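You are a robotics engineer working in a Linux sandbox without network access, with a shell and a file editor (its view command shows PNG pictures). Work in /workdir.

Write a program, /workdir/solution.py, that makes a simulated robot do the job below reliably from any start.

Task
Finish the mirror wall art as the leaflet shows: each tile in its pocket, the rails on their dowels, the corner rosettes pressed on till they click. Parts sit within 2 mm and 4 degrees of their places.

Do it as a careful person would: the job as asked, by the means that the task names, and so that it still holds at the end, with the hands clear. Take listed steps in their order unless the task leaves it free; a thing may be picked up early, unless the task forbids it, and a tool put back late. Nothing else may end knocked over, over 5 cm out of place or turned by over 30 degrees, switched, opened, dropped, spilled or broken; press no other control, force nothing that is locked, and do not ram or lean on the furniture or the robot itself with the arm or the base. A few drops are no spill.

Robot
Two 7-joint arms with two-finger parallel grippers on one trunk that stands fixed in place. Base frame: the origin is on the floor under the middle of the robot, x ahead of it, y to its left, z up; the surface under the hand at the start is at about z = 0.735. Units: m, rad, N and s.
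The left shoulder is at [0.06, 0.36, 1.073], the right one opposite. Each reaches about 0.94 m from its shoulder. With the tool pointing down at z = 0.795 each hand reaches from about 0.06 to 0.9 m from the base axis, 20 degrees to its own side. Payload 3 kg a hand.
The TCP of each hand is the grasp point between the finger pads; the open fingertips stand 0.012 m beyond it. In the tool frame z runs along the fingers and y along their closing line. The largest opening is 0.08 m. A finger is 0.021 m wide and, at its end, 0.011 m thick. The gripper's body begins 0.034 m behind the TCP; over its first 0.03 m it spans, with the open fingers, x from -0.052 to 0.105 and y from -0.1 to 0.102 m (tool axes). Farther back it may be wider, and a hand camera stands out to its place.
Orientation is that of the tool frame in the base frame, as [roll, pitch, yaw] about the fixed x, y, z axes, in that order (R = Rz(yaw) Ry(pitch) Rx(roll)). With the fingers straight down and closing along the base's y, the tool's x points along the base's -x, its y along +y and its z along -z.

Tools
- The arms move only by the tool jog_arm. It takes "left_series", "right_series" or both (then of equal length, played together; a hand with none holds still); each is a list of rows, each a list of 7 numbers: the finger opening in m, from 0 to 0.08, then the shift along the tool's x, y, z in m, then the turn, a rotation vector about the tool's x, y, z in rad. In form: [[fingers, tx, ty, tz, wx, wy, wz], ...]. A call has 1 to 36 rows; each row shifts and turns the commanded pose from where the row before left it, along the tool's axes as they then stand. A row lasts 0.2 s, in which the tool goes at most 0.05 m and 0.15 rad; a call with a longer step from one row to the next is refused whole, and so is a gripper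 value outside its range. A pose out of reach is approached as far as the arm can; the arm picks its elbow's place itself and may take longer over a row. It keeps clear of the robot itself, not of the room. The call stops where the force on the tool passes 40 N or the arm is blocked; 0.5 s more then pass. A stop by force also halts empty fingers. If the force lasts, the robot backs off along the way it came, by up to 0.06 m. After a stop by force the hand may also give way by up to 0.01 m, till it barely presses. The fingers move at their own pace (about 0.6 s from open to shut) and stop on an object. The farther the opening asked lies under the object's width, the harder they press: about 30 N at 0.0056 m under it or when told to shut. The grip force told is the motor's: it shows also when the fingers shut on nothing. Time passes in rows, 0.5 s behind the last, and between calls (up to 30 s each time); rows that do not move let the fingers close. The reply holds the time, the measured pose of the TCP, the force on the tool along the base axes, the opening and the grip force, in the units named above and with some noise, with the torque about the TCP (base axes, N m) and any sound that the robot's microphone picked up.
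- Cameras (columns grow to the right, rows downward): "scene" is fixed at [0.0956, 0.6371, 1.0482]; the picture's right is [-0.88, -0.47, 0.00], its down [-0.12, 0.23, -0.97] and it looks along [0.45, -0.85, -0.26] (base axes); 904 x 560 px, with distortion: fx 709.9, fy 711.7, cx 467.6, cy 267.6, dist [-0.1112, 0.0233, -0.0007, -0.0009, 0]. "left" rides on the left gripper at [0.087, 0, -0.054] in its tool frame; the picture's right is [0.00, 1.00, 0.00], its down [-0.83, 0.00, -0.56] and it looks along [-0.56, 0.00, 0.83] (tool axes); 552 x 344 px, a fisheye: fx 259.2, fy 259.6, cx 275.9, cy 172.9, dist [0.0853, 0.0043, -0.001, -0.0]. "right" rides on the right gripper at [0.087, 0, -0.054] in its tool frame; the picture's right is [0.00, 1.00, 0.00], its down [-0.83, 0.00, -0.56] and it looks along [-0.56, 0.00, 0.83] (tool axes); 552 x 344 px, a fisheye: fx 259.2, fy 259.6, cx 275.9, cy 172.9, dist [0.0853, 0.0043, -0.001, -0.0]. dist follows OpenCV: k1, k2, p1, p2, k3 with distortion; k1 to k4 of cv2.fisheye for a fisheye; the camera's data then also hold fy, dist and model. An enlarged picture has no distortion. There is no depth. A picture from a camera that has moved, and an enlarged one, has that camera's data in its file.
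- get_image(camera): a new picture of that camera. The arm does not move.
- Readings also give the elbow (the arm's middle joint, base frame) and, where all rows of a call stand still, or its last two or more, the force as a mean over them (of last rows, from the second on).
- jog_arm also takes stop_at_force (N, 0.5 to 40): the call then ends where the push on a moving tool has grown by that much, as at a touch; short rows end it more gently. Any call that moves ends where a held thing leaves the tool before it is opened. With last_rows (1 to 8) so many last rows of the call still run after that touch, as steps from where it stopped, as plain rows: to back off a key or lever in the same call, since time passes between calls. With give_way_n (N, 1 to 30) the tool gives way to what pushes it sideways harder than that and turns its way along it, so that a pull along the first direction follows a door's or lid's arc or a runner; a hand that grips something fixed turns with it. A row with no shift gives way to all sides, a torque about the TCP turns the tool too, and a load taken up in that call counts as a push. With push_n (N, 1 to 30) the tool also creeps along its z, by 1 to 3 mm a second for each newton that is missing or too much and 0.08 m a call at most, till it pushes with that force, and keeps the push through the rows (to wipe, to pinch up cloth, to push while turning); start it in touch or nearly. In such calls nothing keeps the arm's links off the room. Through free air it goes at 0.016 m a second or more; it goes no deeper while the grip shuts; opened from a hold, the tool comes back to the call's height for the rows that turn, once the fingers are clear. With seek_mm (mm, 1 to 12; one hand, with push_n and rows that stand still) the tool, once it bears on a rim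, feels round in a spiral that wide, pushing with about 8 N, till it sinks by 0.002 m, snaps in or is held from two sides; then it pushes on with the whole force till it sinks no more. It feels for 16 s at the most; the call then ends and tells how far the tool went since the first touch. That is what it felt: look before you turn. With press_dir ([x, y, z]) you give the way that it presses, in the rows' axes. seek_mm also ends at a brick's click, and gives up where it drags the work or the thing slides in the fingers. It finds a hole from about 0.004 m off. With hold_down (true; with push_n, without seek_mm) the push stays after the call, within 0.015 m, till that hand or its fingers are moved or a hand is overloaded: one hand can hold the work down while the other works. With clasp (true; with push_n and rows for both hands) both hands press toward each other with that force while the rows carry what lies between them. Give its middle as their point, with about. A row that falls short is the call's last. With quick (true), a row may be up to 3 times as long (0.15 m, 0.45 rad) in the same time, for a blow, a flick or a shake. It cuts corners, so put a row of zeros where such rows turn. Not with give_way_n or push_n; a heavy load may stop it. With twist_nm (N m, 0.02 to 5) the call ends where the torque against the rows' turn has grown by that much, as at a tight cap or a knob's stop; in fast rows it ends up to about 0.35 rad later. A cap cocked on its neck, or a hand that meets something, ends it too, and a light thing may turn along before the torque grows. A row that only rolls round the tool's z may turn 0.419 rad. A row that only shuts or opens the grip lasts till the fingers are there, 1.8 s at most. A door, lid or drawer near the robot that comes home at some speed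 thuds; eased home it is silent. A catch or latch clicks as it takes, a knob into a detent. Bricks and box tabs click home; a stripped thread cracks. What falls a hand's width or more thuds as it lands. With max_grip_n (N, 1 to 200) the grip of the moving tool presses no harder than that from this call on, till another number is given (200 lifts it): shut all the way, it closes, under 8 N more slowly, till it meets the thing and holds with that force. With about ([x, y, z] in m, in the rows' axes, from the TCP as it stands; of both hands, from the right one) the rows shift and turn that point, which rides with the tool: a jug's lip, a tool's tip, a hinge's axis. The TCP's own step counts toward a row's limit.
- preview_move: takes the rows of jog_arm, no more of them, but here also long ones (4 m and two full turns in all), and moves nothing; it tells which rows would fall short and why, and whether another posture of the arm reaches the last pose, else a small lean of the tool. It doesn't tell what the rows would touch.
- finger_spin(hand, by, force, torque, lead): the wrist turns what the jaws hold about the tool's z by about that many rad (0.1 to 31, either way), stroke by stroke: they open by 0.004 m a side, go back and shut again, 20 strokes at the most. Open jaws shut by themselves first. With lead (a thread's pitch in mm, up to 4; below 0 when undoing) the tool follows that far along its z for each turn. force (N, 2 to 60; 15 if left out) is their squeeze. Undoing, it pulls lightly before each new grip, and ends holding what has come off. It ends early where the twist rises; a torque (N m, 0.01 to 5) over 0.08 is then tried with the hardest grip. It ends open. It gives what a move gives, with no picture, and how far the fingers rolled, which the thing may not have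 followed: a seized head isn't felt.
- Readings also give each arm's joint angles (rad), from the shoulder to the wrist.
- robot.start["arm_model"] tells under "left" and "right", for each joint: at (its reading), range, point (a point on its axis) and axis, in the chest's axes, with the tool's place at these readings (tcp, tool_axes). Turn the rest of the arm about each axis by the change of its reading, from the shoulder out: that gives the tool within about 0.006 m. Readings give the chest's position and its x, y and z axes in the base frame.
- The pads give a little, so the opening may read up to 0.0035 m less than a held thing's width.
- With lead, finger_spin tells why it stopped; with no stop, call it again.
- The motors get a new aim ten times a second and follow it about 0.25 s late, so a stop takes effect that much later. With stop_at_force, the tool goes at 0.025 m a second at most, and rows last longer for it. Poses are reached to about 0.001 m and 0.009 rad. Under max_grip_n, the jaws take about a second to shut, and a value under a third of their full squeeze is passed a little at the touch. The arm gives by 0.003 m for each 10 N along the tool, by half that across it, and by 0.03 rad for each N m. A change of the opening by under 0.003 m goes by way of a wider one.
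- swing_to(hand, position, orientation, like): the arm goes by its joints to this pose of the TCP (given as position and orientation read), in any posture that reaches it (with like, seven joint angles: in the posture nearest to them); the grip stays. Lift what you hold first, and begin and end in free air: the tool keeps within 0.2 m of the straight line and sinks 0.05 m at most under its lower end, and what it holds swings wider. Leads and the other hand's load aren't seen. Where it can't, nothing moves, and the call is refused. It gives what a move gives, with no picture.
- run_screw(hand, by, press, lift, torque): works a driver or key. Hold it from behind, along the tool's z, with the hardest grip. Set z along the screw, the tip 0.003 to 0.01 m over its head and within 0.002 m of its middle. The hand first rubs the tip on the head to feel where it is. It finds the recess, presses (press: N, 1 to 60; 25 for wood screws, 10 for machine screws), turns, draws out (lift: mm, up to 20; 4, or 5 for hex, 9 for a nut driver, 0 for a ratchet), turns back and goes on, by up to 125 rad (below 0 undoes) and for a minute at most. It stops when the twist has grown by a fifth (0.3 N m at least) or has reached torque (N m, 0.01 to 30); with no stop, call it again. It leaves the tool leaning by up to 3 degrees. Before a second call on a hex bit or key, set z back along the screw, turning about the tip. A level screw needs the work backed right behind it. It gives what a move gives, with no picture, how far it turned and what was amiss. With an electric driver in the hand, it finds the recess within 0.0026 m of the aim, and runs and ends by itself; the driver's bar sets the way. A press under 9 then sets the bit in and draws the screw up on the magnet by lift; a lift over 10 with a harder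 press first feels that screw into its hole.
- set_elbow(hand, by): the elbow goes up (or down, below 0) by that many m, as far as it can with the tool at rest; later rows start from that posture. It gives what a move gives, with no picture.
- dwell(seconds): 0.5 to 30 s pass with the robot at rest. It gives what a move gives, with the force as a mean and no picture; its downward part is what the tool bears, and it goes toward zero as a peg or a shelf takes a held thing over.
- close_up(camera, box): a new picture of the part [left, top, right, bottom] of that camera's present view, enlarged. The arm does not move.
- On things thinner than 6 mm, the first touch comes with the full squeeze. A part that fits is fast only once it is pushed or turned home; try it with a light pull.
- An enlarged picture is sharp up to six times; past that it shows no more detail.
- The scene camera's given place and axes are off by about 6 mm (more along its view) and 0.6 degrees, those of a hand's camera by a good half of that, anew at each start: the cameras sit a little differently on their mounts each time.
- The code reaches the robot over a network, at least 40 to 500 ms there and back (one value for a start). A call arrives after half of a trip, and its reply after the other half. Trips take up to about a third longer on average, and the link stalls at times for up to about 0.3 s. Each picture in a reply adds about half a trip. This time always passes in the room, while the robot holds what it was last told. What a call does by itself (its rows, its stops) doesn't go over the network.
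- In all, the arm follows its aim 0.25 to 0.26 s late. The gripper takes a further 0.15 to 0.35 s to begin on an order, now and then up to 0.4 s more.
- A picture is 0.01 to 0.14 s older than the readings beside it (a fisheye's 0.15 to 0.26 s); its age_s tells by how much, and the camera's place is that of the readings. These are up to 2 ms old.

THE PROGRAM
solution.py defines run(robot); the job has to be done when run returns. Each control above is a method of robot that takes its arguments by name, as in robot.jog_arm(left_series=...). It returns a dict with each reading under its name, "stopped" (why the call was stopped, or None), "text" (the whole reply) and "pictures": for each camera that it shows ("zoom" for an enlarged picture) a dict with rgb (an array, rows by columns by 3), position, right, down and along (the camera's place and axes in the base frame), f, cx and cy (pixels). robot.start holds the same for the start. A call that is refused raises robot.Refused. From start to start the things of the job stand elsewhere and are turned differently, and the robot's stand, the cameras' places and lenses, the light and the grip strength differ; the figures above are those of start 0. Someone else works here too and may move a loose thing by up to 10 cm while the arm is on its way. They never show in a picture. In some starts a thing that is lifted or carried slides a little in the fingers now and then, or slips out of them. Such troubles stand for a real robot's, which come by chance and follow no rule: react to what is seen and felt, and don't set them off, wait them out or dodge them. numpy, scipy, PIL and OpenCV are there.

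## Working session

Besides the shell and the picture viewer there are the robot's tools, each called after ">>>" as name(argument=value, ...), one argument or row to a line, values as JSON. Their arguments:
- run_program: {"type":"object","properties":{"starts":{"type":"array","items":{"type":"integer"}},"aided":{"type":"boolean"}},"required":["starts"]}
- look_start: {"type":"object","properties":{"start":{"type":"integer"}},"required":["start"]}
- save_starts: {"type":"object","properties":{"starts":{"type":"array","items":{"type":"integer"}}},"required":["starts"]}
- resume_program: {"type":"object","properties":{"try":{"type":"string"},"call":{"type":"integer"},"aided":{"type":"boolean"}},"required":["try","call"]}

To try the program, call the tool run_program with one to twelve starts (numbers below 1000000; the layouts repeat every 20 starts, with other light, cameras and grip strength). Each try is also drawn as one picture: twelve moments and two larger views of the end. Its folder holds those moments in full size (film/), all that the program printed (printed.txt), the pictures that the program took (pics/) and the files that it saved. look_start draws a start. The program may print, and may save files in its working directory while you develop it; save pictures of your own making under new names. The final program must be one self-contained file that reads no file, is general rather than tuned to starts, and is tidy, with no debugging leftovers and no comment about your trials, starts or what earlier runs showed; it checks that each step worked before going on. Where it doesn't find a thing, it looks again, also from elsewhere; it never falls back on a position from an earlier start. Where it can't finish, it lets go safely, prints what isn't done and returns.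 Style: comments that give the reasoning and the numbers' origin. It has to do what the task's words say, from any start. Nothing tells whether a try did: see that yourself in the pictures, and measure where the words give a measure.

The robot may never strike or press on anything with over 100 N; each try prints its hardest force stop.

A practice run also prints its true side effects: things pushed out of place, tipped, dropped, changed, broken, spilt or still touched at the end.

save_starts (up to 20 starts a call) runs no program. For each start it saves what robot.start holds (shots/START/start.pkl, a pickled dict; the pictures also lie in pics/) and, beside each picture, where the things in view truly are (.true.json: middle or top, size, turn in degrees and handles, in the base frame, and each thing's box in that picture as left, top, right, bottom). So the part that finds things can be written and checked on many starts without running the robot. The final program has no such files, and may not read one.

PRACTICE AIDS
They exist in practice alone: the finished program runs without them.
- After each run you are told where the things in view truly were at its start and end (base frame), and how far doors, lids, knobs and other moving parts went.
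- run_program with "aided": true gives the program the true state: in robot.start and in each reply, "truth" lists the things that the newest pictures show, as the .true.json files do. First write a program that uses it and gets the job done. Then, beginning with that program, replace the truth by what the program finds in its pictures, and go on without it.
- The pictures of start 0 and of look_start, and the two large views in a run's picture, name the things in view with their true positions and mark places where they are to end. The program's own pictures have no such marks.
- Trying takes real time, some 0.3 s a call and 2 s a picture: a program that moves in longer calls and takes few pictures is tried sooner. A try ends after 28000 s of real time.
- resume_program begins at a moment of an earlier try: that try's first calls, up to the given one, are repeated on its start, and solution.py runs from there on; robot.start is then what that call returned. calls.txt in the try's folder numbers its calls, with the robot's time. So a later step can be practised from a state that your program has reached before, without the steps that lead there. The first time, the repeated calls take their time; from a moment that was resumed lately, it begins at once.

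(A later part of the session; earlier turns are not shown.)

>>> run_program(
  starts=[0,1,2,3,5,6,7,8,10],
  aided=true,
)

```text
start 0: the program ran to its end; ended at 188 s after 75 calls; force stops 0; side effects: none; picture: runs/028_start0/film.png
truly, at the start (base frame, m): painted art panel middle [0.496, -0.216, 0.745], turned 87.0 degrees; gold mirror tile middle [0.769, 0.035, 0.742], turned 25.0 degrees; black mirror tile middle [0.544, 0.107, 0.742], turned 154.0 degrees; silver mirror tile middle [0.538, 0.032, 0.742], turned -12.0 degrees; silver mirror tile middle [0.641, 0.139, 0.742], turned 71.0 degrees; gold mirror tile middle [0.364, 0.021, 0.742], turned -7.0 degrees; silver mirror tile middle [0.429, 0.11, 0.742], turned 172.0 degrees; black mirror tile middle [0.606, -0.013, 0.742], turned -86.0 degrees; black mirror tile middle [0.345, -0.056, 0.742], turned 98.0 degrees; silver mirror tile middle [0.461, 0.212, 0.742], turned 128.0 degrees; gold mirror tile middle [0.445, 0.019, 0.742], turned 39.0 degrees; long frame rail middle [0.479, -0.412, 0.746], turned -178.0 degrees; long frame rail middle [0.506, -0.463, 0.746], turned 0.0 degrees; short frame rail middle [0.489, -0.528, 0.746], turned 5.0 degrees; short frame rail middle [0.444, -0.598, 0.746], turned -163.0 degrees; corner rosette middle [0.68, -0.032, 0.754], turned -91.0 degrees
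truly, at the end (base frame, m): painted art panel middle [0.496, -0.216, 0.745], turned 87.0 degrees; gold mirror tile middle [0.769, 0.035, 0.742], turned 25.0 degrees; black mirror tile middle [0.544, 0.107, 0.742], turned 154.0 degrees; silver mirror tile middle [0.538, 0.032, 0.742], turned -12.0 degrees; silver mirror tile middle [0.641, 0.139, 0.742], turned 71.0 degrees; gold mirror tile middle [0.364, 0.021, 0.742], turned -7.0 degrees; silver mirror tile middle [0.429, 0.11, 0.742], turned 172.0 degrees; black mirror tile middle [0.606, -0.013, 0.742], turned -86.0 degrees; black mirror tile middle [0.345, -0.056, 0.742], turned 98.0 degrees; silver mirror tile middle [0.461, 0.212, 0.742], turned 128.0 degrees; gold mirror tile middle [0.445, 0.019, 0.742], turned 39.0 degrees; long frame rail middle [0.479, -0.412, 0.746], turned -178.0 degrees; long frame rail middle [0.506, -0.463, 0.746], turned 0.0 degrees; short frame rail middle [0.489, -0.528, 0.746], turned 5.0 degrees; short frame rail middle [0.444, -0.598, 0.746], turned -163.0 degrees; corner rosette middle [0.68, -0.032, 0.754], turned -91.0 degrees
18

start 1: the program ran to its end; ended at 211 s after 75 calls; force stops 0; side effects: none; picture: runs/028_start1/film.png
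truly, at the start (base frame, m): painted art panel middle [0.415, -0.267, 0.745], turned -93.0 degrees; gold mirror tile middle [0.424, 0.177, 0.742], turned -62.0 degrees; black mirror tile middle [0.584, 0.0, 0.742], turned -149.0 degrees; silver mirror tile middle [0.719, 0.025, 0.742], turned 3.0 degrees; silver mirror tile middle [0.347, 0.128, 0.742], turned 58.0 degrees; gold mirror tile middle [0.442, -0.042, 0.742], turned 76.0 degrees; silver mirror tile middle [0.448, 0.098, 0.742], turned -109.0 degrees; black mirror tile middle [0.599, -0.108, 0.742], turned 162.0 degrees; black mirror tile middle [0.612, 0.095, 0.742], turned 164.0 degrees; silver mirror tile middle [0.375, 0.043, 0.742], turned -31.0 degrees; gold mirror tile middle [0.334, -0.058, 0.742], turned -149.0 degrees; long frame rail middle [0.524, -0.459, 0.746], turned 177.0 degrees; long frame rail middle [0.401, -0.521, 0.746], turned 178.0 degrees; short frame rail middle [0.388, -0.579, 0.746], turned 8.0 degrees; short frame rail middle [0.466, -0.654, 0.746], turned -161.0 degrees; corner rosette middle [0.511, -0.038, 0.754], turned 111.0 degrees
truly, at the end (base frame, m): painted art panel middle [0.415, -0.267, 0.745], turned -93.0 degrees; gold mirror tile middle [0.424, 0.177, 0.742], turned -62.0 degrees; black mirror tile middle [0.584, 0.0, 0.742], turned -149.0 degrees; silver mirror tile middle [0.719, 0.025, 0.742], turned 3.0 degrees; silver mirror tile middle [0.347, 0.128, 0.742], turned 58.0 degrees; gold mirror tile middle [0.442, -0.042, 0.742], turned 76.0 degrees; silver mirror tile middle [0.448, 0.098, 0.742], turned -109.0 degrees; black mirror tile middle [0.599, -0.108, 0.742], turned 162.0 degrees; black mirror tile middle [0.612, 0.095, 0.742], turned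 164.0 degrees; silver mirror tile middle [0.375, 0.043, 0.742], turned -31.0 degrees; gold mirror tile middle [0.334, -0.058, 0.742], turned -149.0 degrees; long frame rail middle [0.524, -0.459, 0.746], turned 177.0 degrees; long frame rail middle [0.401, -0.521, 0.746], turned 178.0 degrees; short frame rail middle [0.388, -0.579, 0.746], turned 8.0 degrees; short frame rail middle [0.466, -0.654, 0.746], turned -161.0 degrees; corner rosette middle [0.511, -0.038, 0.754], turned 111.0 degrees
18

start 2: the program ran to its end; ended at 186 s after 79 calls; force stops 0; side effects: none; picture: runs/028_start2/film.png
truly, at the start (base frame, m): painted art panel middle [0.52, -0.246, 0.745], turned -91.0 degrees; gold mirror tile middle [0.56, 0.038, 0.742], turned 77.0 degrees; black mirror tile middle [0.526, 0.158, 0.742], turned -17.0 degrees; silver mirror tile middle [0.743, 0.126, 0.742], turned 119.0 degrees; silver mirror tile middle [0.409, 0.055, 0.742], turned 97.0 degrees; gold mirror tile middle [0.415, 0.238, 0.742], turned -152.0 degrees; silver mirror tile middle [0.473, 0.059, 0.742], turned -129.0 degrees; black mirror tile middle [0.709, -0.053, 0.742], turned 150.0 degrees; black mirror tile middle [0.39, 0.152, 0.742], turned 126.0 degrees; silver mirror tile middle [0.732, 0.06, 0.742], turned -153.0 degrees; gold mirror tile middle [0.45, -0.041, 0.742], turned -28.0 degrees; long frame rail middle [0.532, -0.424, 0.746], turned 0.0 degrees; long frame rail middle [0.567, -0.473, 0.746], turned -5.0 degrees; short frame rail middle [0.546, -0.556, 0.746], turned 0.0 degrees; short frame rail middle [0.539, -0.612, 0.746], turned 8.0 degrees; corner rosette middle [0.639, 0.024, 0.754], turned 89.0 degrees
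truly, at the end (base frame, m): painted art panel middle [0.52, -0.246, 0.745], turned -91.0 degrees; gold mirror tile middle [0.56, 0.038, 0.742], turned 77.0 degrees; black mirror tile middle [0.526, 0.158, 0.742], turned -17.0 degrees; silver mirror tile middle [0.743, 0.126, 0.742], turned 119.0 degrees; silver mirror tile middle [0.409, 0.055, 0.742], turned 97.0 degrees; gold mirror tile middle [0.415, 0.238, 0.742], turned -152.0 degrees; silver mirror tile middle [0.473, 0.059, 0.742], turned -129.0 degrees; black mirror tile middle [0.709, -0.053, 0.742], turned 150.0 degrees; black mirror tile middle [0.39, 0.152, 0.742], turned 126.0 degrees; silver mirror tile middle [0.732, 0.06, 0.742], turned -153.0 degrees; gold mirror tile middle [0.45, -0.041, 0.742], turned -28.0 degrees; long frame rail middle [0.532, -0.424, 0.746], turned 0.0 degrees; long frame rail middle [0.567, -0.473, 0.746], turned -5.0 degrees; short frame rail middle [0.546, -0.556, 0.746], turned 0.0 degrees; short frame rail middle [0.539, -0.612, 0.746], turned 8.0 degrees; corner rosette middle [0.639, 0.024, 0.754], turned 89.0 degrees
18

start 3: the program ran to its end; ended at 180 s after 67 calls; force stops 0; side effects: none; picture: runs/028_start3/film.png
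truly, at the start (base frame, m): painted art panel middle [0.528, -0.231, 0.745], turned 86.0 degrees; gold mirror tile middle [0.533, 0.242, 0.742], turned -162.0 degrees; black mirror tile middle [0.619, 0.003, 0.742], turned 15.0 degrees; silver mirror tile middle [0.831, 0.017, 0.742], turned 41.0 degrees; silver mirror tile middle [0.428, 0.094, 0.742], turned -88.0 degrees; gold mirror tile middle [0.448, -0.015, 0.742], turned 34.0 degrees; silver mirror tile middle [0.404, 0.223, 0.742], turned 113.0 degrees; black mirror tile middle [0.492, 0.162, 0.742], turned 2.0 degrees; black mirror tile middle [0.518, 0.073, 0.742], turned 4.0 degrees; silver mirror tile middle [0.707, 0.068, 0.742], turned 29.0 degrees; gold mirror tile middle [0.732, -0.094, 0.742], turned -89.0 degrees; long frame rail middle [0.526, -0.422, 0.746], turned -2.0 degrees; long frame rail middle [0.518, -0.469, 0.746], turned -4.0 degrees; short frame rail middle [0.474, -0.538, 0.746], turned -2.0 degrees; short frame rail middle [0.486, -0.597, 0.746], turned -7.0 degrees; corner rosette middle [0.588, 0.081, 0.754], turned -92.0 degrees
truly, at the end (base frame, m): painted art panel middle [0.528, -0.231, 0.745], turned 86.0 degrees; gold mirror tile middle [0.533, 0.242, 0.742], turned -162.0 degrees; black mirror tile middle [0.619, 0.003, 0.742], turned 15.0 degrees; silver mirror tile middle [0.831, 0.017, 0.742], turned 41.0 degrees; silver mirror tile middle [0.428, 0.094, 0.742], turned -88.0 degrees; gold mirror tile middle [0.448, -0.015, 0.742], turned 34.0 degrees; silver mirror tile middle [0.404, 0.223, 0.742], turned 113.0 degrees; black mirror tile middle [0.492, 0.162, 0.742], turned 2.0 degrees; black mirror tile middle [0.518, 0.073, 0.742], turned 4.0 degrees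; silver mirror tile middle [0.707, 0.068, 0.742], turned 29.0 degrees; gold mirror tile middle [0.732, -0.094, 0.742], turned -89.0 degrees; long frame rail middle [0.526, -0.422, 0.746], turned -2.0 degrees; long frame rail middle [0.518, -0.469, 0.746], turned -4.0 degrees; short frame rail middle [0.474, -0.538, 0.746], turned -2.0 degrees; short frame rail middle [0.486, -0.597, 0.746], turned -7.0 degrees; corner rosette middle [0.588, 0.081, 0.754], turned -92.0 degrees
18

start 5: the program ran to its end; ended at 181 s after 79 calls; force stops 0; side effects: none; picture: runs/028_start5/film.png
truly, at the start (base frame, m): painted art panel middle [0.525, -0.23, 0.745], turned -90.0 degrees; gold mirror tile middle [0.656, 0.037, 0.742], turned -180.0 degrees; black mirror tile middle [0.605, 0.191, 0.742], turned -70.0 degrees; silver mirror tile middle [0.409, -0.031, 0.742], turned 22.0 degrees; silver mirror tile middle [0.421, 0.202, 0.742], turned -11.0 degrees; gold mirror tile middle [0.545, -0.018, 0.742], turned 108.0 degrees; silver mirror tile middle [0.562, 0.123, 0.742], turned 74.0 degrees; black mirror tile middle [0.428, 0.054, 0.742], turned 96.0 degrees; black mirror tile middle [0.377, -0.158, 0.742], turned 100.0 degrees; silver mirror tile middle [0.485, 0.051, 0.742], turned 82.0 degrees; gold mirror tile middle [0.714, 0.102, 0.742], turned -5.0 degrees; long frame rail middle [0.509, -0.421, 0.746], turned 3.0 degrees; long frame rail middle [0.595, -0.467, 0.746], turned -1.0 degrees; short frame rail middle [0.571, -0.512, 0.746], turned 5.0 degrees; short frame rail middle [0.505, -0.562, 0.746], turned 5.0 degrees; corner rosette middle [0.704, -0.172, 0.754], turned 40.0 degrees
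truly, at the end (base frame, m): painted art panel middle [0.525, -0.23, 0.745], turned -90.0 degrees; gold mirror tile middle [0.656, 0.037, 0.742], turned -180.0 degrees; black mirror tile middle [0.605, 0.191, 0.742], turned -70.0 degrees; silver mirror tile middle [0.409, -0.031, 0.742], turned 22.0 degrees; silver mirror tile middle [0.421, 0.202, 0.742], turned -11.0 degrees; gold mirror tile middle [0.545, -0.018, 0.742], turned 108.0 degrees; silver mirror tile middle [0.562, 0.123, 0.742], turned 74.0 degrees; black mirror tile middle [0.428, 0.054, 0.742], turned 96.0 degrees; black mirror tile middle [0.377, -0.158, 0.742], turned 100.0 degrees; silver mirror tile middle [0.485, 0.051, 0.742], turned 82.0 degrees; gold mirror tile middle [0.714, 0.102, 0.742], turned -5.0 degrees; long frame rail middle [0.509, -0.421, 0.746], turned 3.0 degrees; long frame rail middle [0.595, -0.467, 0.746], turned -1.0 degrees; short frame rail middle [0.571, -0.512, 0.746], turned 5.0 degrees; short frame rail middle [0.505, -0.562, 0.746], turned 5.0 degrees; corner rosette middle [0.704, -0.172, 0.754], turned 40.0 degrees
18

start 6: the program ran to its end; ended at 166 s after 69 calls; force stops 0; side effects: none; picture: runs/028_start6/film.png
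truly, at the start (base frame, m): painted art panel middle [0.34, -0.18, 0.745], turned -91.0 degrees; gold mirror tile middle [0.544, 0.116, 0.742], turned 153.0 degrees; black mirror tile middle [0.243, 0.05, 0.742], turned 98.0 degrees; silver mirror tile middle [0.306, 0.274, 0.742], turned 23.0 degrees; silver mirror tile middle [0.556, -0.001, 0.742], turned 83.0 degrees; gold mirror tile middle [0.319, 0.109, 0.742], turned -13.0 degrees; silver mirror tile middle [0.443, 0.021, 0.742], turned 92.0 degrees; black mirror tile middle [0.469, 0.131, 0.742], turned 178.0 degrees; black mirror tile middle [0.31, 0.021, 0.742], turned 86.0 degrees; silver mirror tile middle [0.369, 0.019, 0.742], turned -40.0 degrees; gold mirror tile middle [0.443, 0.219, 0.742], turned -136.0 degrees; long frame rail middle [0.411, -0.38, 0.746], turned 5.0 degrees; long frame rail middle [0.423, -0.436, 0.746], turned 2.0 degrees; short frame rail middle [0.392, -0.483, 0.746], turned 2.0 degrees; short frame rail middle [0.377, -0.535, 0.746], turned 9.0 degrees; corner rosette middle [0.647, 0.087, 0.754], turned 97.0 degrees
truly, at the end (base frame, m): painted art panel middle [0.34, -0.18, 0.745], turned -91.0 degrees; gold mirror tile middle [0.544, 0.116, 0.742], turned 153.0 degrees; black mirror tile middle [0.243, 0.05, 0.742], turned 98.0 degrees; silver mirror tile middle [0.306, 0.274, 0.742], turned 23.0 degrees; silver mirror tile middle [0.556, -0.001, 0.742], turned 83.0 degrees; gold mirror tile middle [0.319, 0.109, 0.742], turned -13.0 degrees; silver mirror tile middle [0.443, 0.021, 0.742], turned 92.0 degrees; black mirror tile middle [0.469, 0.131, 0.742], turned 178.0 degrees; black mirror tile middle [0.31, 0.021, 0.742], turned 86.0 degrees; silver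 mirror tile middle [0.369, 0.019, 0.742], turned -40.0 degrees; gold mirror tile middle [0.443, 0.219, 0.742], turned -136.0 degrees; long frame rail middle [0.411, -0.38, 0.746], turned 5.0 degrees; long frame rail middle [0.423, -0.436, 0.746], turned 2.0 degrees; short frame rail middle [0.392, -0.483, 0.746], turned 2.0 degrees; short frame rail middle [0.377, -0.535, 0.746], turned 9.0 degrees; corner rosette middle [0.647, 0.087, 0.754], turned 97.0 degrees
17

start 7: the program ran to its end; ended at 185 s after 74 calls; force stops 0; side effects: none; picture: runs/028_start7/film.png
truly, at the start (base frame, m): painted art panel middle [0.425, -0.227, 0.745], turned -84.0 degrees; gold mirror tile middle [0.592, 0.18, 0.742], turned -171.0 degrees; black mirror tile middle [0.444, 0.017, 0.742], turned -140.0 degrees; silver mirror tile middle [0.425, 0.161, 0.742], turned 29.0 degrees; silver mirror tile middle [0.306, 0.116, 0.742], turned 93.0 degrees; gold mirror tile middle [0.33, 0.034, 0.742], turned -11.0 degrees; silver mirror tile middle [0.523, 0.081, 0.742], turned 148.0 degrees; black mirror tile middle [0.536, 0.008, 0.742], turned -26.0 degrees; black mirror tile middle [0.399, 0.095, 0.742], turned 172.0 degrees; silver mirror tile middle [0.394, -0.037, 0.742], turned -174.0 degrees; gold mirror tile middle [0.701, 0.12, 0.742], turned -159.0 degrees; long frame rail middle [0.403, -0.425, 0.746], turned -3.0 degrees; long frame rail middle [0.428, -0.489, 0.746], turned 1.0 degrees; short frame rail middle [0.383, -0.528, 0.746], turned 0.0 degrees; short frame rail middle [0.441, -0.584, 0.746], turned 5.0 degrees; corner rosette middle [0.62, -0.109, 0.754], turned -26.0 degrees
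truly, at the end (base frame, m): painted art panel middle [0.425, -0.227, 0.745], turned -84.0 degrees; gold mirror tile middle [0.592, 0.18, 0.742], turned -171.0 degrees; black mirror tile middle [0.444, 0.017, 0.742], turned -140.0 degrees; silver mirror tile middle [0.425, 0.161, 0.742], turned 29.0 degrees; silver mirror tile middle [0.306, 0.116, 0.742], turned 93.0 degrees; gold mirror tile middle [0.33, 0.034, 0.742], turned -11.0 degrees; silver mirror tile middle [0.523, 0.081, 0.742], turned 148.0 degrees; black mirror tile middle [0.536, 0.008, 0.742], turned -26.0 degrees; black mirror tile middle [0.399, 0.095, 0.742], turned 172.0 degrees; silver mirror tile middle [0.394, -0.037, 0.742], turned -174.0 degrees; gold mirror tile middle [0.701, 0.12, 0.742], turned -159.0 degrees; long frame rail middle [0.403, -0.425, 0.746], turned -3.0 degrees; long frame rail middle [0.428, -0.489, 0.746], turned 1.0 degrees; short frame rail middle [0.383, -0.528, 0.746], turned 0.0 degrees; short frame rail middle [0.441, -0.584, 0.746], turned 5.0 degrees; corner rosette middle [0.62, -0.109, 0.754], turned -26.0 degrees
18

start 8: the program ran to its end; ended at 196 s after 71 calls; force stops 0; side effects: none; picture: runs/028_start8/film.png
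truly, at the start (base frame, m): painted art panel middle [0.555, -0.289, 0.745], turned -88.0 degrees; gold mirror tile middle [0.697, 0.117, 0.742], turned -25.0 degrees; black mirror tile middle [0.664, -0.046, 0.742], turned 164.0 degrees; silver mirror tile middle [0.858, 0.022, 0.742], turned -170.0 degrees; silver mirror tile middle [0.741, 0.005, 0.742], turned -115.0 degrees; gold mirror tile middle [0.55, 0.002, 0.742], turned 86.0 degrees; silver mirror tile middle [0.603, 0.069, 0.742], turned 174.0 degrees; black mirror tile middle [0.464, 0.091, 0.742], turned -104.0 degrees; black mirror tile middle [0.527, 0.178, 0.742], turned -146.0 degrees; silver mirror tile middle [0.562, -0.076, 0.742], turned -179.0 degrees; gold mirror tile middle [0.532, 0.089, 0.742], turned 122.0 degrees; long frame rail middle [0.626, -0.475, 0.746], turned -1.0 degrees; long frame rail middle [0.632, -0.53, 0.746], turned -3.0 degrees; short frame rail middle [0.635, -0.58, 0.746], turned 6.0 degrees; short frame rail middle [0.605, -0.63, 0.746], turned 2.0 degrees; corner rosette middle [0.715, -0.238, 0.754], turned 88.0 degrees
truly, at the end (base frame, m): painted art panel middle [0.555, -0.289, 0.745], turned -88.0 degrees; gold mirror tile middle [0.697, 0.117, 0.742], turned -25.0 degrees; black mirror tile middle [0.664, -0.046, 0.742], turned 164.0 degrees; silver mirror tile middle [0.858, 0.022, 0.742], turned -170.0 degrees; silver mirror tile middle [0.741, 0.005, 0.742], turned -115.0 degrees; gold mirror tile middle [0.55, 0.002, 0.742], turned 86.0 degrees; silver mirror tile middle [0.603, 0.069, 0.742], turned 174.0 degrees; black mirror tile middle [0.464, 0.091, 0.742], turned -104.0 degrees; black mirror tile middle [0.527, 0.178, 0.742], turned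 -146.0 degrees; silver mirror tile middle [0.562, -0.076, 0.742], turned -179.0 degrees; gold mirror tile middle [0.532, 0.089, 0.742], turned 122.0 degrees; long frame rail middle [0.626, -0.475, 0.746], turned -1.0 degrees; long frame rail middle [0.632, -0.53, 0.746], turned -3.0 degrees; short frame rail middle [0.635, -0.58, 0.746], turned 6.0 degrees; short frame rail middle [0.605, -0.63, 0.746], turned 2.0 degrees; corner rosette middle [0.715, -0.238, 0.754], turned 88.0 degrees
18

start 10: the program ran to its end; ended at 180 s after 79 calls; force stops 0; side effects: none; picture: runs/028_start10/film.png
truly, at the start (base frame, m): painted art panel middle [0.563, -0.287, 0.745], turned -89.0 degrees; gold mirror tile middle [0.473, 0.12, 0.742], turned -74.0 degrees; black mirror tile middle [0.538, 0.09, 0.742], turned -20.0 degrees; silver mirror tile middle [0.548, 0.177, 0.742], turned -85.0 degrees; silver mirror tile middle [0.491, 0.016, 0.742], turned 89.0 degrees; gold mirror tile middle [0.47, -0.066, 0.742], turned -89.0 degrees; silver mirror tile middle [0.488, 0.205, 0.742], turned 62.0 degrees; black mirror tile middle [0.698, 0.066, 0.742], turned 4.0 degrees; black mirror tile middle [0.639, -0.034, 0.742], turned 3.0 degrees; silver mirror tile middle [0.778, 0.094, 0.742], turned 160.0 degrees; gold mirror tile middle [0.717, -0.016, 0.742], turned -145.0 degrees; long frame rail middle [0.582, -0.47, 0.746], turned -3.0 degrees; long frame rail middle [0.586, -0.523, 0.746], turned 0.0 degrees; short frame rail middle [0.593, -0.58, 0.746], turned 10.0 degrees; short frame rail middle [0.517, -0.633, 0.746], turned 178.0 degrees; corner rosette middle [0.551, 0.027, 0.754], turned 34.0 degrees
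truly, at the end (base frame, m): painted art panel middle [0.563, -0.287, 0.745], turned -89.0 degrees; gold mirror tile middle [0.473, 0.12, 0.742], turned -74.0 degrees; black mirror tile middle [0.538, 0.09, 0.742], turned -20.0 degrees; silver mirror tile middle [0.548, 0.177, 0.742], turned -85.0 degrees; silver mirror tile middle [0.491, 0.016, 0.742], turned 89.0 degrees; gold mirror tile middle [0.47, -0.066, 0.742], turned -89.0 degrees; silver mirror tile middle [0.488, 0.205, 0.742], turned 62.0 degrees; black mirror tile middle [0.698, 0.066, 0.742], turned 4.0 degrees; black mirror tile middle [0.639, -0.034, 0.742], turned 3.0 degrees; silver mirror tile middle [0.778, 0.094, 0.742], turned 160.0 degrees; gold mirror tile middle [0.717, -0.016, 0.742], turned -145.0 degrees; long frame rail middle [0.582, -0.47, 0.746], turned -3.0 degrees; long frame rail middle [0.586, -0.523, 0.746], turned 0.0 degrees; short frame rail middle [0.593, -0.58, 0.746], turned 10.0 degrees; short frame rail middle [0.517, -0.633, 0.746], turned 178.0 degrees; corner rosette middle [0.551, 0.027, 0.754], turned 34.0 degrees
18
```

>>> run_program(
  starts=[11,12,13,14,15,16,17,18,19],
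  aided=true,
)

```text
start 11: the program ran to its end; ended at 202 s after 75 calls; force stops 0; side effects: none; picture: runs/029_start11/film.png
truly, at the start (base frame, m): painted art panel middle [0.362, -0.19, 0.745], turned -88.0 degrees; gold mirror tile middle [0.416, 0.263, 0.742], turned 179.0 degrees; black mirror tile middle [0.23, 0.017, 0.742], turned -108.0 degrees; silver mirror tile middle [0.294, 0.07, 0.742], turned 92.0 degrees; silver mirror tile middle [0.354, 0.095, 0.742], turned -30.0 degrees; gold mirror tile middle [0.37, 0.176, 0.742], turned 42.0 degrees; silver mirror tile middle [0.562, 0.172, 0.742], turned 66.0 degrees; black mirror tile middle [0.567, -0.018, 0.742], turned -162.0 degrees; black mirror tile middle [0.495, 0.093, 0.742], turned 139.0 degrees; silver mirror tile middle [0.455, 0.184, 0.742], turned -91.0 degrees; gold mirror tile middle [0.643, 0.09, 0.742], turned -55.0 degrees; long frame rail middle [0.351, -0.378, 0.746], turned -1.0 degrees; long frame rail middle [0.414, -0.421, 0.746], turned 1.0 degrees; short frame rail middle [0.315, -0.48, 0.746], turned -6.0 degrees; short frame rail middle [0.314, -0.56, 0.746], turned -3.0 degrees; corner rosette middle [0.292, 0.0, 0.754], turned -1.0 degrees
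truly, at the end (base frame, m): painted art panel middle [0.362, -0.19, 0.745], turned -88.0 degrees; gold mirror tile middle [0.416, 0.263, 0.742], turned 179.0 degrees; black mirror tile middle [0.23, 0.017, 0.742], turned -108.0 degrees; silver mirror tile middle [0.294, 0.07, 0.742], turned 92.0 degrees; silver mirror tile middle [0.354, 0.095, 0.742], turned -30.0 degrees; gold mirror tile middle [0.37, 0.176, 0.742], turned 42.0 degrees; silver mirror tile middle [0.562, 0.172, 0.742], turned 66.0 degrees; black mirror tile middle [0.567, -0.018, 0.742], turned -162.0 degrees; black mirror tile middle [0.495, 0.093, 0.742], turned 139.0 degrees; silver mirror tile middle [0.455, 0.184, 0.742], turned -91.0 degrees; gold mirror tile middle [0.643, 0.09, 0.742], turned -55.0 degrees; long frame rail middle [0.351, -0.378, 0.746], turned -1.0 degrees; long frame rail middle [0.414, -0.421, 0.746], turned 1.0 degrees; short frame rail middle [0.315, -0.48, 0.746], turned -6.0 degrees; short frame rail middle [0.314, -0.56, 0.746], turned -3.0 degrees; corner rosette middle [0.292, 0.0, 0.754], turned -1.0 degrees
18

start 12: the program ran to its end; ended at 180 s after 71 calls; force stops 0; side effects: none; picture: runs/029_start12/film.png
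truly, at the start (base frame, m): painted art panel middle [0.345, -0.18, 0.745], turned -88.0 degrees; gold mirror tile middle [0.524, 0.176, 0.742], turned -106.0 degrees; black mirror tile middle [0.538, -0.081, 0.742], turned 26.0 degrees; silver mirror tile middle [0.444, 0.087, 0.742], turned -106.0 degrees; silver mirror tile middle [0.275, 0.3, 0.742], turned -60.0 degrees; gold mirror tile middle [0.261, 0.061, 0.742], turned 95.0 degrees; silver mirror tile middle [0.661, 0.157, 0.742], turned -107.0 degrees; black mirror tile middle [0.467, 0.227, 0.742], turned 85.0 degrees; black mirror tile middle [0.394, 0.258, 0.742], turned -169.0 degrees; silver mirror tile middle [0.374, 0.057, 0.742], turned -90.0 degrees; gold mirror tile middle [0.251, 0.215, 0.742], turned -16.0 degrees; long frame rail middle [0.37, -0.39, 0.746], turned 0.0 degrees; long frame rail middle [0.381, -0.425, 0.746], turned 0.0 degrees; short frame rail middle [0.309, -0.472, 0.746], turned -5.0 degrees; short frame rail middle [0.449, -0.521, 0.746], turned -1.0 degrees; corner rosette middle [0.377, 0.119, 0.754], turned -161.0 degrees
truly, at the end (base frame, m): painted art panel middle [0.345, -0.18, 0.745], turned -88.0 degrees; gold mirror tile middle [0.524, 0.176, 0.742], turned -106.0 degrees; black mirror tile middle [0.538, -0.081, 0.742], turned 26.0 degrees; silver mirror tile middle [0.444, 0.087, 0.742], turned -106.0 degrees; silver mirror tile middle [0.275, 0.3, 0.742], turned -60.0 degrees; gold mirror tile middle [0.261, 0.061, 0.742], turned 95.0 degrees; silver mirror tile middle [0.661, 0.157, 0.742], turned -107.0 degrees; black mirror tile middle [0.467, 0.227, 0.742], turned 85.0 degrees; black mirror tile middle [0.394, 0.258, 0.742], turned -169.0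 degrees; silver mirror tile middle [0.374, 0.057, 0.742], turned -90.0 degrees; gold mirror tile middle [0.251, 0.215, 0.742], turned -16.0 degrees; long frame rail middle [0.37, -0.39, 0.746], turned 0.0 degrees; long frame rail middle [0.381, -0.425, 0.746], turned 0.0 degrees; short frame rail middle [0.309, -0.472, 0.746], turned -5.0 degrees; short frame rail middle [0.449, -0.521, 0.746], turned -1.0 degrees; corner rosette middle [0.377, 0.119, 0.754], turned -161.0 degrees
18

start 13: the program ran to its end; ended at 186 s after 73 calls; force stops 0; side effects: none; picture: runs/029_start13/film.png
truly, at the start (base frame, m): painted art panel middle [0.351, -0.175, 0.745], turned -90.0 degrees; gold mirror tile middle [0.44, 0.011, 0.742], turned -24.0 degrees; black mirror tile middle [0.506, -0.19, 0.742], turned -10.0 degrees; silver mirror tile middle [0.538, 0.116, 0.742], turned -132.0 degrees; silver mirror tile middle [0.26, 0.1, 0.742], turned 66.0 degrees; gold mirror tile middle [0.444, 0.065, 0.742], turned 2.0 degrees; silver mirror tile middle [0.334, 0.17, 0.742], turned -150.0 degrees; black mirror tile middle [0.598, 0.19, 0.742], turned 86.0 degrees; black mirror tile middle [0.282, 0.277, 0.742], turned 109.0 degrees; silver mirror tile middle [0.356, 0.052, 0.742], turned -150.0 degrees; gold mirror tile middle [0.413, 0.231, 0.742], turned 173.0 degrees; long frame rail middle [0.383, -0.375, 0.746], turned 5.0 degrees; long frame rail middle [0.39, -0.433, 0.746], turned 0.0 degrees; short frame rail middle [0.332, -0.488, 0.746], turned 3.0 degrees; short frame rail middle [0.381, -0.554, 0.746], turned 18.0 degrees; corner rosette middle [0.513, 0.18, 0.754], turned 3.0 degrees
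truly, at the end (base frame, m): painted art panel middle [0.351, -0.175, 0.745], turned -90.0 degrees; gold mirror tile middle [0.44, 0.011, 0.742], turned -24.0 degrees; black mirror tile middle [0.506, -0.19, 0.742], turned -10.0 degrees; silver mirror tile middle [0.538, 0.116, 0.742], turned -132.0 degrees; silver mirror tile middle [0.26, 0.1, 0.742], turned 66.0 degrees; gold mirror tile middle [0.444, 0.065, 0.742], turned 2.0 degrees; silver mirror tile middle [0.334, 0.17, 0.742], turned -150.0 degrees; black mirror tile middle [0.598, 0.19, 0.742], turned 86.0 degrees; black mirror tile middle [0.282, 0.277, 0.742], turned 109.0 degrees; silver mirror tile middle [0.356, 0.052, 0.742], turned -150.0 degrees; gold mirror tile middle [0.413, 0.231, 0.742], turned 173.0 degrees; long frame rail middle [0.383, -0.375, 0.746], turned 5.0 degrees; long frame rail middle [0.39, -0.433, 0.746], turned 0.0 degrees; short frame rail middle [0.332, -0.488, 0.746], turned 3.0 degrees; short frame rail middle [0.381, -0.554, 0.746], turned 18.0 degrees; corner rosette middle [0.513, 0.18, 0.754], turned 3.0 degrees
18

start 14: the program ran to its end; ended at 137 s after 53 calls; force stops 0; side effects: none; picture: runs/029_start14/film.png
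truly, at the start (base frame, m): painted art panel middle [0.375, -0.18, 0.745], turned -90.0 degrees; gold mirror tile middle [0.453, 0.253, 0.742], turned 60.0 degrees; black mirror tile middle [0.386, 0.275, 0.742], turned 78.0 degrees; silver mirror tile middle [0.242, 0.276, 0.742], turned 158.0 degrees; silver mirror tile middle [0.385, 0.103, 0.742], turned 57.0 degrees; gold mirror tile middle [0.447, 0.139, 0.742], turned 83.0 degrees; silver mirror tile middle [0.296, 0.025, 0.742], turned -168.0 degrees; black mirror tile middle [0.674, 0.097, 0.742], turned 103.0 degrees; black mirror tile middle [0.351, 0.196, 0.742], turned 1.0 degrees; silver mirror tile middle [0.426, 0.03, 0.742], turned -168.0 degrees; gold mirror tile middle [0.259, 0.106, 0.742], turned 136.0 degrees; long frame rail middle [0.392, -0.389, 0.746], turned 1.0 degrees; long frame rail middle [0.377, -0.433, 0.746], turned -1.0 degrees; short frame rail middle [0.228, -0.433, 0.746], turned -91.0 degrees; short frame rail middle [0.36, -0.516, 0.746], turned 11.0 degrees; corner rosette middle [0.575, 0.01, 0.754], turned -30.0 degrees
truly, at the end (base frame, m): painted art panel middle [0.375, -0.18, 0.745], turned -90.0 degrees; gold mirror tile middle [0.453, 0.253, 0.742], turned 60.0 degrees; black mirror tile middle [0.386, 0.275, 0.742], turned 78.0 degrees; silver mirror tile middle [0.242, 0.276, 0.742], turned 158.0 degrees; silver mirror tile middle [0.385, 0.103, 0.742], turned 57.0 degrees; gold mirror tile middle [0.447, 0.139, 0.742], turned 83.0 degrees; silver mirror tile middle [0.296, 0.025, 0.742], turned -168.0 degrees; black mirror tile middle [0.674, 0.097, 0.742], turned 103.0 degrees; black mirror tile middle [0.351, 0.196, 0.742], turned 1.0 degrees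; silver mirror tile middle [0.426, 0.03, 0.742], turned -168.0 degrees; gold mirror tile middle [0.259, 0.106, 0.742], turned 136.0 degrees; long frame rail middle [0.392, -0.389, 0.746], turned 1.0 degrees; long frame rail middle [0.377, -0.433, 0.746], turned -1.0 degrees; short frame rail middle [0.228, -0.433, 0.746], turned -91.0 degrees; short frame rail middle [0.36, -0.516, 0.746], turned 11.0 degrees; corner rosette middle [0.575, 0.01, 0.754], turned -30.0 degrees
14

start 15: the program ran to its end; ended at 177 s after 72 calls; force stops 0; side effects: none; picture: runs/029_start15/film.png
truly, at the start (base frame, m): painted art panel middle [0.411, -0.207, 0.745], turned -91.0 degrees; gold mirror tile middle [0.519, 0.198, 0.742], turned 128.0 degrees; black mirror tile middle [0.604, -0.288, 0.742], turned -82.0 degrees; silver mirror tile middle [0.442, 0.145, 0.742], turned 83.0 degrees; silver mirror tile middle [0.385, 0.044, 0.742], turned 87.0 degrees; gold mirror tile middle [0.327, 0.143, 0.742], turned -15.0 degrees; silver mirror tile middle [0.617, 0.028, 0.742], turned -147.0 degrees; black mirror tile middle [0.57, -0.099, 0.742], turned -104.0 degrees; black mirror tile middle [0.336, 0.243, 0.742], turned -162.0 degrees; silver mirror tile middle [0.32, -0.009, 0.742], turned 129.0 degrees; gold mirror tile middle [0.524, 0.102, 0.742], turned -117.0 degrees; long frame rail middle [0.443, -0.427, 0.746], turned -3.0 degrees; long frame rail middle [0.434, -0.472, 0.746], turned 0.0 degrees; short frame rail middle [0.44, -0.517, 0.746], turned -8.0 degrees; short frame rail middle [0.41, -0.589, 0.746], turned 0.0 degrees; corner rosette middle [0.581, -0.373, 0.754], turned 9.0 degrees
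truly, at the end (base frame, m): painted art panel middle [0.411, -0.207, 0.745], turned -91.0 degrees; gold mirror tile middle [0.519, 0.198, 0.742], turned 128.0 degrees; black mirror tile middle [0.604, -0.288, 0.742], turned -82.0 degrees; silver mirror tile middle [0.442, 0.145, 0.742], turned 83.0 degrees; silver mirror tile middle [0.385, 0.044, 0.742], turned 87.0 degrees; gold mirror tile middle [0.327, 0.143, 0.742], turned -15.0 degrees; silver mirror tile middle [0.617, 0.028, 0.742], turned -147.0 degrees; black mirror tile middle [0.57, -0.099, 0.742], turned -104.0 degrees; black mirror tile middle [0.336, 0.243, 0.742], turned -162.0 degrees; silver mirror tile middle [0.32, -0.009, 0.742], turned 129.0 degrees; gold mirror tile middle [0.524, 0.102, 0.742], turned -117.0 degrees; long frame rail middle [0.443, -0.427, 0.746], turned -3.0 degrees; long frame rail middle [0.434, -0.472, 0.746], turned 0.0 degrees; short frame rail middle [0.44, -0.517, 0.746], turned -8.0 degrees; short frame rail middle [0.41, -0.589, 0.746], turned 0.0 degrees; corner rosette middle [0.581, -0.373, 0.754], turned 9.0 degrees
18

start 16: the program ran to its end; ended at 195 s after 81 calls; force stops 0; side effects: none; picture: runs/029_start16/film.png
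truly, at the start (base frame, m): painted art panel middle [0.466, -0.294, 0.745], turned -92.0 degrees; gold mirror tile middle [0.498, 0.102, 0.742], turned -87.0 degrees; black mirror tile middle [0.351, -0.057, 0.742], turned 97.0 degrees; silver mirror tile middle [0.443, 0.118, 0.742], turned 118.0 degrees; silver mirror tile middle [0.562, 0.103, 0.742], turned 22.0 degrees; gold mirror tile middle [0.487, -0.028, 0.742], turned 175.0 degrees; silver mirror tile middle [0.403, 0.008, 0.742], turned 53.0 degrees; black mirror tile middle [0.742, -0.018, 0.742], turned 55.0 degrees; black mirror tile middle [0.371, 0.11, 0.742], turned -100.0 degrees; silver mirror tile middle [0.657, -0.216, 0.742], turned 120.0 degrees; gold mirror tile middle [0.361, 0.18, 0.742], turned -31.0 degrees; long frame rail middle [0.481, -0.475, 0.746], turned 0.0 degrees; long frame rail middle [0.492, -0.513, 0.746], turned 0.0 degrees; short frame rail middle [0.325, -0.483, 0.746], turned -91.0 degrees; short frame rail middle [0.429, -0.601, 0.746], turned 149.0 degrees; corner rosette middle [0.653, -0.292, 0.754], turned 134.0 degrees
truly, at the end (base frame, m): painted art panel middle [0.466, -0.294, 0.745], turned -92.0 degrees; gold mirror tile middle [0.498, 0.102, 0.742], turned -87.0 degrees; black mirror tile middle [0.351, -0.057, 0.742], turned 97.0 degrees; silver mirror tile middle [0.443, 0.118, 0.742], turned 118.0 degrees; silver mirror tile middle [0.562, 0.103, 0.742], turned 22.0 degrees; gold mirror tile middle [0.487, -0.028, 0.742], turned 175.0 degrees; silver mirror tile middle [0.403, 0.008, 0.742], turned 53.0 degrees; black mirror tile middle [0.742, -0.018, 0.742], turned 55.0 degrees; black mirror tile middle [0.371, 0.11, 0.742], turned -100.0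 degrees; silver mirror tile middle [0.657, -0.216, 0.742], turned 120.0 degrees; gold mirror tile middle [0.361, 0.18, 0.742], turned -31.0 degrees; long frame rail middle [0.481, -0.475, 0.746], turned 0.0 degrees; long frame rail middle [0.492, -0.513, 0.746], turned 0.0 degrees; short frame rail middle [0.325, -0.483, 0.746], turned -91.0 degrees; short frame rail middle [0.429, -0.601, 0.746], turned 149.0 degrees; corner rosette middle [0.653, -0.292, 0.754], turned 134.0 degrees
17

start 17: the program ran to its end; ended at 195 s after 69 calls; force stops 0; side effects: none; picture: runs/029_start17/film.png
truly, at the start (base frame, m): painted art panel middle [0.401, -0.202, 0.745], turned -87.0 degrees; gold mirror tile middle [0.492, 0.141, 0.742], turned 2.0 degrees; black mirror tile middle [0.594, -0.06, 0.742], turned -57.0 degrees; silver mirror tile middle [0.332, 0.199, 0.742], turned -112.0 degrees; silver mirror tile middle [0.308, -0.007, 0.742], turned -9.0 degrees; gold mirror tile middle [0.387, 0.087, 0.742], turned -116.0 degrees; silver mirror tile middle [0.59, 0.097, 0.742], turned -95.0 degrees; black mirror tile middle [0.679, 0.136, 0.742], turned 137.0 degrees; black mirror tile middle [0.415, 0.167, 0.742], turned -106.0 degrees; silver mirror tile middle [0.556, 0.208, 0.742], turned 81.0 degrees; gold mirror tile middle [0.511, 0.07, 0.742], turned -112.0 degrees; long frame rail middle [0.447, -0.431, 0.746], turned 0.0 degrees; long frame rail middle [0.447, -0.47, 0.746], turned 2.0 degrees; short frame rail middle [0.492, -0.517, 0.746], turned 2.0 degrees; short frame rail middle [0.361, -0.578, 0.746], turned -14.0 degrees; corner rosette middle [0.581, -0.135, 0.754], turned 75.0 degrees
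truly, at the end (base frame, m): painted art panel middle [0.401, -0.202, 0.745], turned -87.0 degrees; gold mirror tile middle [0.492, 0.141, 0.742], turned 2.0 degrees; black mirror tile middle [0.594, -0.06, 0.742], turned -57.0 degrees; silver mirror tile middle [0.332, 0.199, 0.742], turned -112.0 degrees; silver mirror tile middle [0.308, -0.007, 0.742], turned -9.0 degrees; gold mirror tile middle [0.387, 0.087, 0.742], turned -116.0 degrees; silver mirror tile middle [0.59, 0.097, 0.742], turned -95.0 degrees; black mirror tile middle [0.679, 0.136, 0.742], turned 137.0 degrees; black mirror tile middle [0.415, 0.167, 0.742], turned -106.0 degrees; silver mirror tile middle [0.556, 0.208, 0.742], turned 81.0 degrees; gold mirror tile middle [0.511, 0.07, 0.742], turned -112.0 degrees; long frame rail middle [0.447, -0.431, 0.746], turned 0.0 degrees; long frame rail middle [0.447, -0.47, 0.746], turned 2.0 degrees; short frame rail middle [0.492, -0.517, 0.746], turned 2.0 degrees; short frame rail middle [0.361, -0.578, 0.746], turned -14.0 degrees; corner rosette middle [0.581, -0.135, 0.754], turned 75.0 degrees
17

start 18: the program ran to its end; ended at 175 s after 71 calls; force stops 0; side effects: none; picture: runs/029_start18/film.png
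truly, at the start (base frame, m): painted art panel middle [0.349, -0.23, 0.745], turned -91.0 degrees; gold mirror tile middle [0.385, 0.195, 0.742], turned 52.0 degrees; black mirror tile middle [0.452, 0.121, 0.742], turned -7.0 degrees; silver mirror tile middle [0.269, 0.075, 0.742], turned -98.0 degrees; silver mirror tile middle [0.328, 0.086, 0.742], turned 154.0 degrees; gold mirror tile middle [0.543, 0.054, 0.742], turned -108.0 degrees; silver mirror tile middle [0.669, -0.026, 0.742], turned 16.0 degrees; black mirror tile middle [0.471, 0.026, 0.742], turned 75.0 degrees; black mirror tile middle [0.323, 0.226, 0.742], turned -70.0 degrees; silver mirror tile middle [0.624, 0.148, 0.742], turned 129.0 degrees; gold mirror tile middle [0.399, -0.03, 0.742], turned -19.0 degrees; long frame rail middle [0.388, -0.421, 0.746], turned -5.0 degrees; long frame rail middle [0.382, -0.475, 0.746], turned 0.0 degrees; short frame rail middle [0.376, -0.622, 0.746], turned -3.0 degrees; short frame rail middle [0.323, -0.54, 0.746], turned -15.0 degrees; corner rosette middle [0.577, -0.079, 0.754], turned 140.0 degrees
truly, at the end (base frame, m): painted art panel middle [0.349, -0.23, 0.745], turned -91.0 degrees; gold mirror tile middle [0.385, 0.195, 0.742], turned 52.0 degrees; black mirror tile middle [0.452, 0.121, 0.742], turned -7.0 degrees; silver mirror tile middle [0.269, 0.075, 0.742], turned -98.0 degrees; silver mirror tile middle [0.328, 0.086, 0.742], turned 154.0 degrees; gold mirror tile middle [0.543, 0.054, 0.742], turned -108.0 degrees; silver mirror tile middle [0.669, -0.026, 0.742], turned 16.0 degrees; black mirror tile middle [0.471, 0.026, 0.742], turned 75.0 degrees; black mirror tile middle [0.323, 0.226, 0.742], turned -70.0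 degrees; silver mirror tile middle [0.624, 0.148, 0.742], turned 129.0 degrees; gold mirror tile middle [0.399, -0.03, 0.742], turned -19.0 degrees; long frame rail middle [0.388, -0.421, 0.746], turned -5.0 degrees; long frame rail middle [0.382, -0.475, 0.746], turned 0.0 degrees; short frame rail middle [0.376, -0.622, 0.746], turned -3.0 degrees; short frame rail middle [0.323, -0.54, 0.746], turned -15.0 degrees; corner rosette middle [0.577, -0.079, 0.754], turned 140.0 degrees
18

start 19: the program ran to its end; ended at 196 s after 79 calls; force stops 0; side effects: none; picture: runs/029_start19/film.png
truly, at the start (base frame, m): painted art panel middle [0.493, -0.231, 0.745], turned -87.0 degrees; gold mirror tile middle [0.626, 0.045, 0.742], turned -26.0 degrees; black mirror tile middle [0.652, -0.213, 0.742], turned 150.0 degrees; silver mirror tile middle [0.628, 0.206, 0.742], turned 120.0 degrees; silver mirror tile middle [0.413, 0.243, 0.742], turned 42.0 degrees; gold mirror tile middle [0.437, -0.014, 0.742], turned 69.0 degrees; silver mirror tile middle [0.513, 0.062, 0.742], turned -58.0 degrees; black mirror tile middle [0.687, -0.031, 0.742], turned -5.0 degrees; black mirror tile middle [0.425, 0.118, 0.742], turned -47.0 degrees; silver mirror tile middle [0.517, 0.225, 0.742], turned 57.0 degrees; gold mirror tile middle [0.534, -0.021, 0.742], turned 67.0 degrees; long frame rail middle [0.507, -0.421, 0.746], turned -3.0 degrees; long frame rail middle [0.515, -0.485, 0.746], turned 2.0 degrees; short frame rail middle [0.53, -0.531, 0.746], turned -3.0 degrees; short frame rail middle [0.521, -0.591, 0.746], turned -13.0 degrees; corner rosette middle [0.627, 0.128, 0.754], turned -93.0 degrees
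truly, at the end (base frame, m): painted art panel middle [0.493, -0.231, 0.745], turned -87.0 degrees; gold mirror tile middle [0.626, 0.045, 0.742], turned -26.0 degrees; black mirror tile middle [0.652, -0.213, 0.742], turned 150.0 degrees; silver mirror tile middle [0.628, 0.206, 0.742], turned 120.0 degrees; silver mirror tile middle [0.413, 0.243, 0.742], turned 42.0 degrees; gold mirror tile middle [0.437, -0.014, 0.742], turned 69.0 degrees; silver mirror tile middle [0.513, 0.062, 0.742], turned -58.0 degrees; black mirror tile middle [0.687, -0.031, 0.742], turned -5.0 degrees; black mirror tile middle [0.425, 0.118, 0.742], turned -47.0 degrees; silver mirror tile middle [0.517, 0.225, 0.742], turned 57.0 degrees; gold mirror tile middle [0.534, -0.021, 0.742], turned 67.0 degrees; long frame rail middle [0.507, -0.421, 0.746], turned -3.0 degrees; long frame rail middle [0.515, -0.485, 0.746], turned 2.0 degrees; short frame rail middle [0.53, -0.531, 0.746], turned -3.0 degrees; short frame rail middle [0.521, -0.591, 0.746], turned -13.0 degrees; corner rosette middle [0.627, 0.128, 0.754], turned -93.0 degrees
18
```

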